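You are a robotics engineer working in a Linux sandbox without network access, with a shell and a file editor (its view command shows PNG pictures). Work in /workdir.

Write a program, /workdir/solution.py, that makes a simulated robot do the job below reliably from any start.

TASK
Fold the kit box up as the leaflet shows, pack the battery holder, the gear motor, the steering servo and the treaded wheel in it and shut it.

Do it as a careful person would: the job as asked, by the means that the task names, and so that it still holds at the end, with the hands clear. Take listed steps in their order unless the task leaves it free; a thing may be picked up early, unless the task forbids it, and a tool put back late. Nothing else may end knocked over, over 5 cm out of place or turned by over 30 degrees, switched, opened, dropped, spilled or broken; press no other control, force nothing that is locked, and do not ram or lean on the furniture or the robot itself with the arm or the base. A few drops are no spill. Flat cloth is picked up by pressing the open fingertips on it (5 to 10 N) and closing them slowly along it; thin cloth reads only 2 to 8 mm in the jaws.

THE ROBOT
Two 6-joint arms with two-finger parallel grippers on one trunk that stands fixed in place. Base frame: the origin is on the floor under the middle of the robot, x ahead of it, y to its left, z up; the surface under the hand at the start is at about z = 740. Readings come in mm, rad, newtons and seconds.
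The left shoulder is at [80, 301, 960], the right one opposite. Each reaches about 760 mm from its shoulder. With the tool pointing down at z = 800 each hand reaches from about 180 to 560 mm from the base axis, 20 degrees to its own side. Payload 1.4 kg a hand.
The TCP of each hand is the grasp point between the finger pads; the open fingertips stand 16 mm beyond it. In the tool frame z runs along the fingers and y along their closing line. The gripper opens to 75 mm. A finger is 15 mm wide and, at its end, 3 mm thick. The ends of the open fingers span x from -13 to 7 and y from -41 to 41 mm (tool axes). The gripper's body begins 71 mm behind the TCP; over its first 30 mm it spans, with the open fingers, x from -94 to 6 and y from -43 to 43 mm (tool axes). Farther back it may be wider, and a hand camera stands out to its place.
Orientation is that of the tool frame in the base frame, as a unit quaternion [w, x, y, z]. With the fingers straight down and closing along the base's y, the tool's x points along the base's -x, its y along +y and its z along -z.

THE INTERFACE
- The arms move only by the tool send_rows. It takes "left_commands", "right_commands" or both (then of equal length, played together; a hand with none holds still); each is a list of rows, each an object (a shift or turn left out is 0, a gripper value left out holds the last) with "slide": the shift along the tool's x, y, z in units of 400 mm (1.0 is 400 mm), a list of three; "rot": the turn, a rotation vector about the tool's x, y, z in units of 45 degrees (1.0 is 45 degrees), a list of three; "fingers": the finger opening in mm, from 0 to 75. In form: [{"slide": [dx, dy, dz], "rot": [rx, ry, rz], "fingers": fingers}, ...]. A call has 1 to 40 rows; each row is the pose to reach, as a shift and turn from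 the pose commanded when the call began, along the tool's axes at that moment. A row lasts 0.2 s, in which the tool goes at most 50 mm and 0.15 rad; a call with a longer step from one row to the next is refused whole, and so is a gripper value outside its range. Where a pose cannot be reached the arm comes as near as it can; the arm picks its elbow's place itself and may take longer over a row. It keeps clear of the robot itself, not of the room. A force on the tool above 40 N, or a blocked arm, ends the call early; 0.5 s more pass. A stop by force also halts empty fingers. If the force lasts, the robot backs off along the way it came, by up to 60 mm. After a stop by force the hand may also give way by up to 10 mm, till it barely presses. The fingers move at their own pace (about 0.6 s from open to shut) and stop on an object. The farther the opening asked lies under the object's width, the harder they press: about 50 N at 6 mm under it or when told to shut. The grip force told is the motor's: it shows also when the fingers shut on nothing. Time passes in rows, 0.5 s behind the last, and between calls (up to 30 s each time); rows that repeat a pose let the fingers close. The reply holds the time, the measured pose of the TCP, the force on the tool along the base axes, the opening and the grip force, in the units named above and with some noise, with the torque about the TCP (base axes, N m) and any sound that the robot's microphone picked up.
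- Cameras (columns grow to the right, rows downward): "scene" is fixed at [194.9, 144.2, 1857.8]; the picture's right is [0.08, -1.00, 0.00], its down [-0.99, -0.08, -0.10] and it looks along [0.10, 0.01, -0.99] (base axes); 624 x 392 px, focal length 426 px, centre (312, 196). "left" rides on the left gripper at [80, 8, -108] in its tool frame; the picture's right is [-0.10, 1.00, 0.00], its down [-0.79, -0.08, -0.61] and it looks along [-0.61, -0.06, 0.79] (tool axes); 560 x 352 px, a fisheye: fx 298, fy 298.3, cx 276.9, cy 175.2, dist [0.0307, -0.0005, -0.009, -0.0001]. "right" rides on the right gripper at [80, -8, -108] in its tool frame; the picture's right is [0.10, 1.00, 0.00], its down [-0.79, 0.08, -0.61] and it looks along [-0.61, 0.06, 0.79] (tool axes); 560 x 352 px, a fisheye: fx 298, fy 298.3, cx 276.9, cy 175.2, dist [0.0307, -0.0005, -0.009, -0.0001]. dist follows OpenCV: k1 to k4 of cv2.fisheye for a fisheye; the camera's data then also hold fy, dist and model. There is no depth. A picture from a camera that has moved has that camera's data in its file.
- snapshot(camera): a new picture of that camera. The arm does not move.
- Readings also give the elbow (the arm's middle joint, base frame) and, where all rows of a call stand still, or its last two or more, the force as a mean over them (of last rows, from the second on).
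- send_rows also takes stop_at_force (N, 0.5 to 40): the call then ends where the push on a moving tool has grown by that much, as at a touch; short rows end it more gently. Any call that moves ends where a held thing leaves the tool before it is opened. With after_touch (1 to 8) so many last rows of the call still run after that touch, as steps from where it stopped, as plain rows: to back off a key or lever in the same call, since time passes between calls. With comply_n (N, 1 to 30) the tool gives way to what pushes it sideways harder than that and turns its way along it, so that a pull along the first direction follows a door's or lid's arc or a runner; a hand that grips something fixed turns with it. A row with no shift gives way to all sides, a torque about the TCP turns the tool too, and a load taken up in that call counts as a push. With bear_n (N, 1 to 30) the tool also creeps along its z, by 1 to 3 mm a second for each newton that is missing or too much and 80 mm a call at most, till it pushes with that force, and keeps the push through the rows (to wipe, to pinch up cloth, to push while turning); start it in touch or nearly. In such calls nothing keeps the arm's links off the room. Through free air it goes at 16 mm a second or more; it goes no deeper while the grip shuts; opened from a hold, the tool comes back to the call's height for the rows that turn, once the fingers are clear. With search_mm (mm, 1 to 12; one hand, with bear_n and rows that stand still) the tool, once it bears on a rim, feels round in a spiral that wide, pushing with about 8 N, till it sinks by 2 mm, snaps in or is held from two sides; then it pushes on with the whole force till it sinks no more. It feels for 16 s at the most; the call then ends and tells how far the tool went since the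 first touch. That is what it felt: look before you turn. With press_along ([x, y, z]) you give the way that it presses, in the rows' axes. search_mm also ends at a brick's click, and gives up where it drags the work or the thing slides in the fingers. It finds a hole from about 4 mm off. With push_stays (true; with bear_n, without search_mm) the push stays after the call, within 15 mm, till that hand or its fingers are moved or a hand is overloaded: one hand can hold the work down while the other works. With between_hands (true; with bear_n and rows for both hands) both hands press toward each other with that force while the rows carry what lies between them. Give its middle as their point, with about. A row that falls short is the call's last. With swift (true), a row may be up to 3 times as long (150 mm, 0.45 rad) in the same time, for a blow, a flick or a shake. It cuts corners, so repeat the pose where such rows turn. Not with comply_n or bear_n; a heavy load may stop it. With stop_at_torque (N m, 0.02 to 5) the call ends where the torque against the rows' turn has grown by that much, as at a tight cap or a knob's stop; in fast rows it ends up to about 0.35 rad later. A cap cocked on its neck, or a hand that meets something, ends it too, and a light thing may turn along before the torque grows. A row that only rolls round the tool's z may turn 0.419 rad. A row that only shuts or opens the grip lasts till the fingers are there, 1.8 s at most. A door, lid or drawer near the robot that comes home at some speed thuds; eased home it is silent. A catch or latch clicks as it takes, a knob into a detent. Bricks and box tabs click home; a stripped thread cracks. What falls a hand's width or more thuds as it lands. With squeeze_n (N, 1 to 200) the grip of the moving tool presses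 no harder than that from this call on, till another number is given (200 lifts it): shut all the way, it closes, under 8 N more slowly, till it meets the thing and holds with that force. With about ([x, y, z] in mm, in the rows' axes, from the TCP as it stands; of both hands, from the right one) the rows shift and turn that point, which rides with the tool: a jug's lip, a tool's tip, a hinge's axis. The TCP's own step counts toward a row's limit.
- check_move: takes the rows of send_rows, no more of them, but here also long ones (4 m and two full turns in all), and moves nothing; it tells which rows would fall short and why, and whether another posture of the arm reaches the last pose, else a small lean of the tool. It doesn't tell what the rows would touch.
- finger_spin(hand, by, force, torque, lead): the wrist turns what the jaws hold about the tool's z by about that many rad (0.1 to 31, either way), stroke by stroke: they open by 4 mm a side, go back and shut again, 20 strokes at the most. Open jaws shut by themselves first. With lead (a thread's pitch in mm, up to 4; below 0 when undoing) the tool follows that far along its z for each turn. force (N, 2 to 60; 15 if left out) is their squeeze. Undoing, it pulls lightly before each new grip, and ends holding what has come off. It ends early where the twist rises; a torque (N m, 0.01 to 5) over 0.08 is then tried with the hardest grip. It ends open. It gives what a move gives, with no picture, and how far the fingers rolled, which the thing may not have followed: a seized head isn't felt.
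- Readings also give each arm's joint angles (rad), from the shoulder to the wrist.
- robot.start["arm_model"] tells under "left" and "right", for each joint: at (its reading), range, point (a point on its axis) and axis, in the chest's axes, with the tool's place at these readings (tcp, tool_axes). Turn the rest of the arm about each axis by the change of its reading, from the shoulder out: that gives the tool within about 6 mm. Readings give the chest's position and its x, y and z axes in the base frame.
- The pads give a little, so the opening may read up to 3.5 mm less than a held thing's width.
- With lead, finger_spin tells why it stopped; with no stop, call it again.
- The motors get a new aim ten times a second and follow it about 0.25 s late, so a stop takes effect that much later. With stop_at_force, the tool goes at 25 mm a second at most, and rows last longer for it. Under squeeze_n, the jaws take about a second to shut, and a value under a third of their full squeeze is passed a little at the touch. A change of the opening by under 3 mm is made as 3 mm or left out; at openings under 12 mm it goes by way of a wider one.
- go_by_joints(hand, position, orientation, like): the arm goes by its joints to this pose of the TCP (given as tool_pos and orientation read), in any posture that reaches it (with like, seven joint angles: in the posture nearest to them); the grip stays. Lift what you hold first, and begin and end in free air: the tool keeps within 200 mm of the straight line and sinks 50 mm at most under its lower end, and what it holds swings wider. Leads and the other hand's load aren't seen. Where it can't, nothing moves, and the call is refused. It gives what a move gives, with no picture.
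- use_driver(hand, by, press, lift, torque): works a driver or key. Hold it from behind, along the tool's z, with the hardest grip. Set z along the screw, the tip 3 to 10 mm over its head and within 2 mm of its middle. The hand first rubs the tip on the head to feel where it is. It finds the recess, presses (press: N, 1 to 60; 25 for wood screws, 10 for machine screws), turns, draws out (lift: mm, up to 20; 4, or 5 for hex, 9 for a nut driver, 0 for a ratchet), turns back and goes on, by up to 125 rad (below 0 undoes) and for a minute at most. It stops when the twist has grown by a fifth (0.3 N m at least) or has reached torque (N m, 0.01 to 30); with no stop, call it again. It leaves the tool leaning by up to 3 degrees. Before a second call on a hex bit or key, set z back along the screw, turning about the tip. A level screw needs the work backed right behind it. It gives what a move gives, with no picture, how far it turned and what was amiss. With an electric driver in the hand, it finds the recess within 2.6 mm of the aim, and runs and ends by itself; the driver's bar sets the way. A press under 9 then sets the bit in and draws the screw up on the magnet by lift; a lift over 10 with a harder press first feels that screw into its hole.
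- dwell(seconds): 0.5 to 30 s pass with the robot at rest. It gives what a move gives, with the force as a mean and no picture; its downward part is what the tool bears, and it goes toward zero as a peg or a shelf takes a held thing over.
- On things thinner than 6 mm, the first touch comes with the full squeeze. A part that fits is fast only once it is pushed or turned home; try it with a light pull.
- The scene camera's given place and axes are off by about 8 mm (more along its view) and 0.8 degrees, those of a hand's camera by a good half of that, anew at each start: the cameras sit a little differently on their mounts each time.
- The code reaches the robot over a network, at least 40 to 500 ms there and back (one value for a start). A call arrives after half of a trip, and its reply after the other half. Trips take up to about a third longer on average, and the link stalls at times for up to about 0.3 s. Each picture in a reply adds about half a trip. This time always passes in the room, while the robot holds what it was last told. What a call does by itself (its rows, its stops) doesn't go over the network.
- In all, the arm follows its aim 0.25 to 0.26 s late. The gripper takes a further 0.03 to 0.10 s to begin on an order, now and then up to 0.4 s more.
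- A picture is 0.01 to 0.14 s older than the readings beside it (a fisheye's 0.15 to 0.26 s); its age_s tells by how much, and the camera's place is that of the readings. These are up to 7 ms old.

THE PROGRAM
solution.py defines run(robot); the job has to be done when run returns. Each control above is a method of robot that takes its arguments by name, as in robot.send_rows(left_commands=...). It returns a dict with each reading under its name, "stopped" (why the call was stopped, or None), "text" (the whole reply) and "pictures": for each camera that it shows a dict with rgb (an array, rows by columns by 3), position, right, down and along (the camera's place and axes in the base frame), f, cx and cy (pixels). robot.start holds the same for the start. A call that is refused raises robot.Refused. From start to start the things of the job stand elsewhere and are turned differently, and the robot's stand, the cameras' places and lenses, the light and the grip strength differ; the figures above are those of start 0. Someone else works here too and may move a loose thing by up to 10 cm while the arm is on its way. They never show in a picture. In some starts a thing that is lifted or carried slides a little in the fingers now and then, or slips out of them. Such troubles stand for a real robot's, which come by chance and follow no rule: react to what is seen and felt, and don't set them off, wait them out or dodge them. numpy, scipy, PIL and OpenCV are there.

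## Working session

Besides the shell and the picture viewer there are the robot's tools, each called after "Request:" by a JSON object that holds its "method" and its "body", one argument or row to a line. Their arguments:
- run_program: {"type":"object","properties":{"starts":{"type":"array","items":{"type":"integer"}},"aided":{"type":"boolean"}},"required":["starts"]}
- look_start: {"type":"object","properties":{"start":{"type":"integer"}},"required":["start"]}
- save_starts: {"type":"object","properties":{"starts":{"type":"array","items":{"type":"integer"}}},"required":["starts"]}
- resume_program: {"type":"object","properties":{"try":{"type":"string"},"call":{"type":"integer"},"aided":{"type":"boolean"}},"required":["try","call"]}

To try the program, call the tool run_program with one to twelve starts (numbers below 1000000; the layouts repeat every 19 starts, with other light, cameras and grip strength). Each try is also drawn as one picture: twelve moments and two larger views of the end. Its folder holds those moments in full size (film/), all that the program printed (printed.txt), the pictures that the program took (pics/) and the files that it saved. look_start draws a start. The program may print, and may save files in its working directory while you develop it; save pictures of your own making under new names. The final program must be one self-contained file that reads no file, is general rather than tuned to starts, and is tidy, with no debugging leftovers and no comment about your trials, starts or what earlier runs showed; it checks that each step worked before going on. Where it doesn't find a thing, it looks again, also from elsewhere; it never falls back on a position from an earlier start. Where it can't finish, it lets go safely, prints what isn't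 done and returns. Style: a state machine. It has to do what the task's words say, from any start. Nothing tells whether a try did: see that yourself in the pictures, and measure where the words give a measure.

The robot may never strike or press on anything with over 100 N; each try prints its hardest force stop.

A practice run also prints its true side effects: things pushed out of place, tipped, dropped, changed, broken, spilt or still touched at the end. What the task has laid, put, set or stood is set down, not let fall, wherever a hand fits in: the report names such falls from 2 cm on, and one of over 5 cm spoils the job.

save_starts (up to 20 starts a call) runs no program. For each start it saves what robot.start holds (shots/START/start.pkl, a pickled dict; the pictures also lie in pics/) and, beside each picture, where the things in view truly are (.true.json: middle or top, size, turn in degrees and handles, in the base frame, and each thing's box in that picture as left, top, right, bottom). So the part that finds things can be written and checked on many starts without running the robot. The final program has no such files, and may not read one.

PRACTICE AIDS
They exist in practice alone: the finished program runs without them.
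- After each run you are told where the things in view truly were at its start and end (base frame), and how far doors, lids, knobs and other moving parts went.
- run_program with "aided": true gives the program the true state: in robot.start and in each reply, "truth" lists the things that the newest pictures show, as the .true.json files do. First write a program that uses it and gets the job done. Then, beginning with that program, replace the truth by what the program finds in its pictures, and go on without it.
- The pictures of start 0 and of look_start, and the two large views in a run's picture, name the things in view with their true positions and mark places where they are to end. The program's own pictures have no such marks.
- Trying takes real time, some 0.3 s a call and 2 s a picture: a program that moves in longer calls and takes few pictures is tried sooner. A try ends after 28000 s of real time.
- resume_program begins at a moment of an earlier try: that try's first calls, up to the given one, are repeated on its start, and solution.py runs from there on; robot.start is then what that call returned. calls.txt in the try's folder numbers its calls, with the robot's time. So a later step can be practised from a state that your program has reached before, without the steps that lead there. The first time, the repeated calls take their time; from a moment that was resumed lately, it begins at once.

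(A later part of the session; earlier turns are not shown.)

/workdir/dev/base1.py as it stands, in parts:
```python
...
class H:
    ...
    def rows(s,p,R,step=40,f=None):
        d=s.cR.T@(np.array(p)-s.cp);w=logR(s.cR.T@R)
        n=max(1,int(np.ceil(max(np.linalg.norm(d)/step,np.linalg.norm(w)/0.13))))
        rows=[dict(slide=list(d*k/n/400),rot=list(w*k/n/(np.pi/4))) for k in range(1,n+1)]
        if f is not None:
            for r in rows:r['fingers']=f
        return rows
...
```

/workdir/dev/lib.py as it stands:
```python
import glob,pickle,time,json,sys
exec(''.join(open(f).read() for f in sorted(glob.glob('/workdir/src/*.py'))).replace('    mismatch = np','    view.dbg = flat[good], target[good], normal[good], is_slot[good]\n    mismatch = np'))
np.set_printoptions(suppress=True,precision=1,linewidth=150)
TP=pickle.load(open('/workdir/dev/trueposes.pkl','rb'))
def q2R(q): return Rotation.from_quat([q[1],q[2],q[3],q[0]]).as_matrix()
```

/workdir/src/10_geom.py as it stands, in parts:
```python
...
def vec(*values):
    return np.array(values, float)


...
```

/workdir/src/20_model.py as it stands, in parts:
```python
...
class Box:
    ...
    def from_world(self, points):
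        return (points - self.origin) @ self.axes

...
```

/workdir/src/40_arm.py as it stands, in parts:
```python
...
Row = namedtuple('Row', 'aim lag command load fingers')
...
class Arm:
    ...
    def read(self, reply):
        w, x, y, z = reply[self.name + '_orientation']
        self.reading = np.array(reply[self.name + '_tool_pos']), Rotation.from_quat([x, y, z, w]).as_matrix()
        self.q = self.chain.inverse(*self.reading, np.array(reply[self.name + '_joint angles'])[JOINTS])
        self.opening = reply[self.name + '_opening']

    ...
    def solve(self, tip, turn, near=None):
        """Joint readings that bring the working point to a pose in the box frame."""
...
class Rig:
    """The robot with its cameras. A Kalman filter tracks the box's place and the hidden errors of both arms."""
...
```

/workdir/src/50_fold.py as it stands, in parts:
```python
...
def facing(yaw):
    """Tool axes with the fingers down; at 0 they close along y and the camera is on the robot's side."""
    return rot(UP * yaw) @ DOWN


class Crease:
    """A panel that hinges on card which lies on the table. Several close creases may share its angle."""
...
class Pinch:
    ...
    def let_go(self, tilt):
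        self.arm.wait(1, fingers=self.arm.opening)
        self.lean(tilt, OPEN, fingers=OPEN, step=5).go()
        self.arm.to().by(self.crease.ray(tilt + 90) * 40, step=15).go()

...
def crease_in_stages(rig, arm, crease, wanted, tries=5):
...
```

```bash
cd /workdir && sed -i 's/self.arm.to().by(self.crease.ray(tilt + 90) \* 40, step=15).go()/self.arm.to().by(UP * (25 + OPEN \/ 2 * sind(tilt)), turn=self.crease.turn).go()/' src/50_fold.py
cat > dev/feas.py <<'E'
exec(open('/workdir/dev/lib.py').read());DEV={}
def checkpoint(*a): pass
def play(rig,**k):
    for a in rig.arms:
        if a.rows: a.sent=a.rows[-1];a.rows=[];a.q=a.sent.aim;a.opening=max(0,a.sent.fingers)
    return dict(text='click',stopped=None)
Rig.play=play;Rig.look=lambda rig,*a,**k:rig.play()
class Rb: start=pickle.load(open('/workdir/shots/4/start.pkl','rb'))
def fresh(x,y,yaw=0,angles={}):
    rig=Rig(Rb);rig.box.origin[:2]=x,y;rig.box.yaw=yaw;rig.box.angles.update(angles)
    for a,s in zip(rig.arms,(1,-1)): a.q=a.solve(rig.box.from_world(vec(270,400*s,900)),facing(-yaw));a.sent=Row(a.q,np.zeros(6),a.q,np.zeros(6),75)
    return rig
def grid(ops,angles={},xs=range(340,441,20),ys=range(-200,51,50),yaw=0):
    print('    ',*[n.ljust(len(ys))[:len(ys)] for n in ops],' y',*ys)
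    for x in xs:
        o=[]
        for op in ops.values():
            t=''
            for y in ys:
                try: op(fresh(x,y,yaw,angles));t+='#'
                except NoWay as e: t+='c' if 'meet' in str(e) else 'b' if 'brush' in str(e) else '.'
            o.append(t)
        print(x,'',*o)
E
cat > /tmp/t.py <<'E'
exec(open('dev/feas.py').read())
def op(i,*a): return lambda rig:crease_in_stages(rig,rig.arms[i],Crease(rig.box,*a),85 if len(a[0])<2 else 55,4)
grid({'s-R':op(1,['side-'],(-86.5,-20),-X,47.5,90),'s-R+':op(1,['side-'],(-86.5,30),-X,47.5,90),'s-L':op(0,['side-'],(-86.5,20),-X,47.5,-90),'s+':op(1,['side+'],(86.5,-20),X,47.5,90),'w-':op(0,['wing-'],(-82.5,220),-X,38.7,-90),'w+':op(0,['wing+'],(82.5,220),X,38.7,-90),'flap':op(0,['flap'],(0,282.5),Y,39,0),'front':op(1,['top','inner'],(0,-133),-Y,47.5,0)},xs=range(320,441,20))
E
time python3 /tmp/t.py
```

```text
     s-R    s-R+   s-L    s+     w-     w+     flap   front   y -200 -150 -100 -50 0 50
320  ccccc. cccc.. ....cc c##### cccccc #####c .##### #####.
340  ccc#.. cc#... .....# #####. .##ccc ###### .##### #####.
360  c##... ##.... ...... #####. .##### ###### .##### #####.
380  ##.... #..... ...... ####.. ..#### ###### .##### #####.
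400  #..... ...... ...... ####.. ...### .##### ..#### ####..
420  ...... ...... ...... ###... .....# ..#### ..#### ####..
440  ...... ...... ...... ##.... ...... ..#### ...### ####..
real	1m5.605s
user	1m4.782s
sys	0m0.932s
```

```bash
cd /workdir && ls -la . src dev && wc -l src/* dev/*.py
```

```text
.:
total 108
drwxr-xr-x  9 agent agent  4096 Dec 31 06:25 .
drwxr-xr-x 22 root  root   4096 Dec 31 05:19 ..
-rw-r--r--  1 agent agent   229 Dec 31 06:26 b.sh
drwxr-xr-x  2 agent agent  4096 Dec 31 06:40 dev
-rw-r--r--  1 agent agent   450 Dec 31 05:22 mont.py
-rw-r--r--  1 agent agent   103 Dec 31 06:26 o.sh
-rw-r--r--  1 agent agent   174 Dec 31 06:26 p.sh
drwxr-xr-x  2 agent agent  4096 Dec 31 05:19 pics
drwxr-xr-x 32 agent agent  4096 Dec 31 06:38 runs
drwxr-xr-x 21 agent agent  4096 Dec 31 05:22 shots
-rw-r--r--  1 agent agent 44328 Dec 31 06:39 solution.py
drwxr-xr-x  2 agent agent  4096 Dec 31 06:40 src
drwxr-xr-x  3 agent agent  4096 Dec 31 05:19 start0
-rw-r--r--  1 agent agent  1258 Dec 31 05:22 tab.py
drwxr-xr-x  2 agent agent  4096 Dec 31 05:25 view

dev:
total 8448
drwxr-xr-x 2 agent agent    4096 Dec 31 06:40 .
drwxr-xr-x 9 agent agent    4096 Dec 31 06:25 ..
-rw-r--r-- 1 agent agent    1521 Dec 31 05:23 base0.py
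-rw-r--r-- 1 agent agent    1352 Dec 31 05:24 base1.py
-rw-r--r-- 1 agent agent    3759 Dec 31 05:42 base2.py
-rw-r--r-- 1 agent agent    5704 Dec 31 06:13 base3.py
-rw-r--r-- 1 agent agent     649 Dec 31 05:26 cam.py
-rw-r--r-- 1 agent agent    1150 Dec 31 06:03 clear.py
-rw-r--r-- 1 agent agent    1067 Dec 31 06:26 dry.py
-rw-r--r-- 1 agent agent     726 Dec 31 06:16 e1.py
-rw-r--r-- 1 agent agent     415 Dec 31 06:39 e2.py
-rw-r--r-- 1 agent agent    2239 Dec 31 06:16 e_crack.py
-rw-r--r-- 1 agent agent    1103 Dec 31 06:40 feas.py
-rw-r--r-- 1 agent agent    2116 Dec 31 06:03 fitself.py
-rw-r--r-- 1 agent agent   41976 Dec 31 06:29 hid.pkl
-rw-r--r-- 1 agent agent  749816 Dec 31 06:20 hid2.pkl
-rw-r--r-- 1 agent agent    1795 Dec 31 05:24 kin.py
-rw-r--r-- 1 agent agent     420 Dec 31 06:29 lib.py
-rw-r--r-- 1 agent agent    5269 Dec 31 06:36 log.py
-rwxr-xr-x 1 agent agent     660 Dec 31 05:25 mo.py
-rw-r--r-- 1 agent agent    1483 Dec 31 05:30 model.py
-rw-r--r-- 1 agent agent 7632128 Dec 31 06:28 rect.npy
-rw-r--r-- 1 agent agent   48688 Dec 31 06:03 self.pkl
-rw-r--r-- 1 agent agent    1158 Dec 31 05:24 t1.py
-rw-r--r-- 1 agent agent    1717 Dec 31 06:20 t10.py
-rw-r--r-- 1 agent agent    1311 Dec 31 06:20 t11.py
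-rw-r--r-- 1 agent agent    1488 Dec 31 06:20 t12.py
-rw-r--r-- 1 agent agent    1782 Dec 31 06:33 t13.py
-rw-r--r-- 1 agent agent    1495 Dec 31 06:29 t14.py
-rw-r--r-- 1 agent agent     661 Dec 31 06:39 t15.py
-rw-r--r-- 1 agent agent    1476 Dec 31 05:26 t2.py
-rw-r--r-- 1 agent agent     678 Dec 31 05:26 t3.py
-rw-r--r-- 1 agent agent    3187 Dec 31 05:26 t4.py
-rw-r--r-- 1 agent agent     641 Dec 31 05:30 t5.py
-rw-r--r-- 1 agent agent     394 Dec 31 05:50 t6.py
-rw-r--r-- 1 agent agent     422 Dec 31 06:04 t7.py
-rw-r--r-- 1 agent agent     822 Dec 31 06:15 t8.py
-rw-r--r-- 1 agent agent    1422 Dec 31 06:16 t9.py
-rw-r--r-- 1 agent agent     154 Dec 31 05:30 tail.py
-rw-r--r-- 1 agent agent    1223 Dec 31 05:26 trueposes.pkl
-rw-r--r-- 1 agent agent   11020 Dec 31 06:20 vis.py

src:
total 60
drwxr-xr-x 2 agent agent  4096 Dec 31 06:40 .
drwxr-xr-x 9 agent agent  4096 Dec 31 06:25 ..
-rw-r--r-- 1 agent agent  1761 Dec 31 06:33 10_geom.py
-rw-r--r-- 1 agent agent  4352 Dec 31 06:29 20_model.py
-rw-r--r-- 1 agent agent  9630 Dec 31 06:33 30_vision.py
-rw-r--r-- 1 agent agent 16786 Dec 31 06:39 40_arm.py
-rw-r--r-- 1 agent agent  6117 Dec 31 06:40 50_fold.py
   72 src/10_geom.py
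   99 src/20_model.py
  186 src/30_vision.py
  328 src/40_arm.py
  138 src/50_fold.py
   31 dev/base0.py
   25 dev/base1.py
   59 dev/base2.py
   84 dev/base3.py
   13 dev/cam.py
   18 dev/clear.py
   18 dev/dry.py
   14 dev/e1.py
    8 dev/e2.py
   42 dev/e_crack.py
   23 dev/feas.py
   42 dev/fitself.py
   41 dev/kin.py
    5 dev/lib.py
   78 dev/log.py
   12 dev/mo.py
    1 dev/model.py
   27 dev/t1.py
   27 dev/t10.py
   15 dev/t11.py
   21 dev/t12.py
   25 dev/t13.py
   21 dev/t14.py
    8 dev/t15.py
   25 dev/t2.py
   13 dev/t3.py
   43 dev/t4.py
   12 dev/t5.py
    5 dev/t6.py
    9 dev/t7.py
   15 dev/t8.py
   24 dev/t9.py
    5 dev/tail.py
  229 dev/vis.py
 1861 total
```

```bash
cd /workdir && cat src/10_geom.py src/20_model.py
```

```text
"""Folds a mailer box from its flat blank, packs four parts in it and shuts it.

The arms work in the box's frame: its origin is the middle of the box's floor on the table, y runs toward
the lid and x away from the robot. Lengths are in mm, forces in N and crease angles in degrees.
"""
from collections import namedtuple
from functools import cached_property
from itertools import product

import cv2
import numpy as np
from scipy.linalg import block_diag
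from scipy.optimize import least_squares
from scipy.spatial.transform import Rotation

X, Y, UP = np.eye(3)
DOWN = np.diag([-1., 1., -1.])
NOTHING = np.zeros(3)


class Trouble(Exception):
    """A step did not work out."""


class NoWay(Trouble):
    """A planned move is out of reach or would meet something; none of it has been sent."""


def vec(*values):
    return np.array(values, float)


def sind(angle):
    return np.sin(np.radians(angle))


def cosd(angle):
    return np.cos(np.radians(angle))


def atand(y, x):
    return np.degrees(np.arctan2(y, x))


def norm(v):
    return np.linalg.norm(v, axis=-1)


def rot(turn):
    """Matrix of a rotation vector that is given in degrees."""
    angle = np.sqrt(np.dot(turn, turn))
    if angle < 1e-10:
        return np.eye(3)
    x, y, z = np.asarray(turn) / angle
    K = np.array([[0, -z, y], [z, 0, -x], [-y, x, 0]])
    return np.eye(3) + sind(angle) * K + (1 - cosd(angle)) * K @ K


def unrot(R):
    return np.degrees(Rotation.from_matrix(R).as_rotvec())


def nearest_rotation(columns):
    u, _, v = np.linalg.svd(np.array(columns, float).T)
    return u @ v


def steps(start, end, size):
    """Evenly spaced values after start, up to and including end."""
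    return np.linspace(start, end, int(abs(end - start) / size) + 2)[1:]


# ---------------------------------------------------------------- the box

def _mirrored(half):
    return half + [(-x, y) for x, y in half[::-1]]


# name: (parent, a point of the crease, direction away from it, outline), as the blank lies flat
PANELS = {
    'floor': (None, (0, 0), (0, 0), _mirrored([(86.5, -81.6), (86.5, 81.6)])),
    'front': ('floor', (0, -81.6), (0, -1), _mirrored([(86.5, -129.5), (86.5, -81.6)])),
    'top': ('front', (0, -129.5), (0, -1), _mirrored([(83, -136.6), (83, -129.5)])),
    'inner': ('top', (0, -136.6), (0, -1), _mirrored([(30, -180.5), (32, -183.5), (62, -183.5), (64, -180.5),
                                                      (81, -180.5), (83, -136.6)])),
    'back': ('floor', (0, 81.6), (0, 1), _mirrored([(86.5, 81.6), (86.5, 129.5)])),
    'lid': ('back', (0, 129.5), (0, 1), _mirrored([(82.5, 129.5), (82.5, 282.5)])),
    'flap': ('lid', (0, 282.5), (0, 1), _mirrored([(75.7, 282.5), (65.7, 321.5)])),
}
for _s, _n in ((1, '+'), (-1, '-')):
    for _name, _parent, _at, _out, _outline in (
            ('side', 'floor', (86.5, 0), (1, 0), [(86.5, -78.2), (134, -78.2), (134, 78.2), (86.5, 78.2)]),
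            ('front ear', 'side' + _n, (110, -78.2), (0, -1),
             [(88.5, -78.2), (88.5, -136.5), (121.5, -136.5), (131.8, -117.5), (131.8, -78.2)]),
            ('back ear', 'side' + _n, (110, 78.2), (0, 1),
             [(88.5, 78.2), (131.8, 78.2), (131.8, 115), (121.5, 133.4), (88.5, 133.4)]),
            ('wing', 'lid', (82.5, 215), (1, 0),
             [(82.5, 135), (95, 140.5), (110, 155.7), (121, 181), (121, 260), (82.5, 274.7)])):
        PANELS[_name + _n] = (_parent, (_s * _at[0], _at[1]), (_s * _out[0], _out[1]),
                              [(_s * x, y) for x, y in _outline[::_s]])
NAMES = list(PANELS)
SLOT = [(29.3, -76.1), (29.3, -71.8), (65.3, -71.8), (65.3, -76.1)]


def panel_frames(angles):
    """Turn and shift of each panel, from the flat blank to the box with these crease angles."""
    frames = {}
    for name, (parent, at, out, _) in PANELS.items():
        if parent is None:
            frames[name] = np.eye(3), np.zeros(3)
            continue
        R, t = frames[parent]
        pivot = np.array([*at, 1.5])
        Q = rot(vec(out[1], -out[0], 0) * angles.get(name, 0))
        frames[name] = R @ Q, t + R @ (pivot - Q @ pivot)
    return frames


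def _rim_points(outlines, spacing):
    """Points along outlines, with their outward normals (none at a corner) and the number of their outline."""
    points, normals, owner = [], [], []
    for i, outline in enumerate(outlines):
        for a, b in zip(np.array(outline, float), np.roll(outline, -1, 0)):
            length = norm(b - a)
            n = max(1, round(length / spacing))
            for k in range(n):
                points.append([*(a + (b - a) * k / n), 1.5])
                normals.append(np.array([b[1] - a[1], a[0] - b[0], 0]) / length * (k > 0))
                owner.append(i)
    return np.array(points), np.array(normals), np.array(owner)


RIM, RIM_OUT, RIM_PANEL = _rim_points([PANELS[name][3] for name in NAMES], 4)
SLOT_RIM, SLOT_OUT, _ = _rim_points([[(s * x, y) for x, y in SLOT[::s]] for s in (1, -1)], 1.5)


def folded(angles, points=RIM, owner=RIM_PANEL):
    frames = panel_frames(angles)
    R = np.array([frames[n][0] for n in NAMES])[owner]
    return np.einsum('nij,nj->ni', R, points) + np.array([frames[n][1] for n in NAMES])[owner]


def sprung_back(angle):
    """Where a crease comes to rest after it has been bent this far."""
    return max(0., .57 * (angle - 12.5))


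class Box:
    """What is known of the box: its place, its crease angles and how sure these are."""

    def __init__(self):
        self.origin, self.yaw, self.mirror = vec(0, 0, 740), 0., 1
        self.angles = dict.fromkeys(NAMES[1:], 0.)
        self.doubt = {}

    @property
    def axes(self):
        """A box whose lid lies to the right has a mirrored frame, so the same moves serve with the arms swapped."""
        return rot(UP * self.yaw) * [self.mirror, 1, 1]

    def to_world(self, points):
        return points @ self.axes.T + self.origin

    def from_world(self, points):
        return (points - self.origin) @ self.axes

    def expect(self, angles, doubt=8.):
        self.angles.update(angles)
        self.doubt.update(dict.fromkeys(angles, doubt))
```

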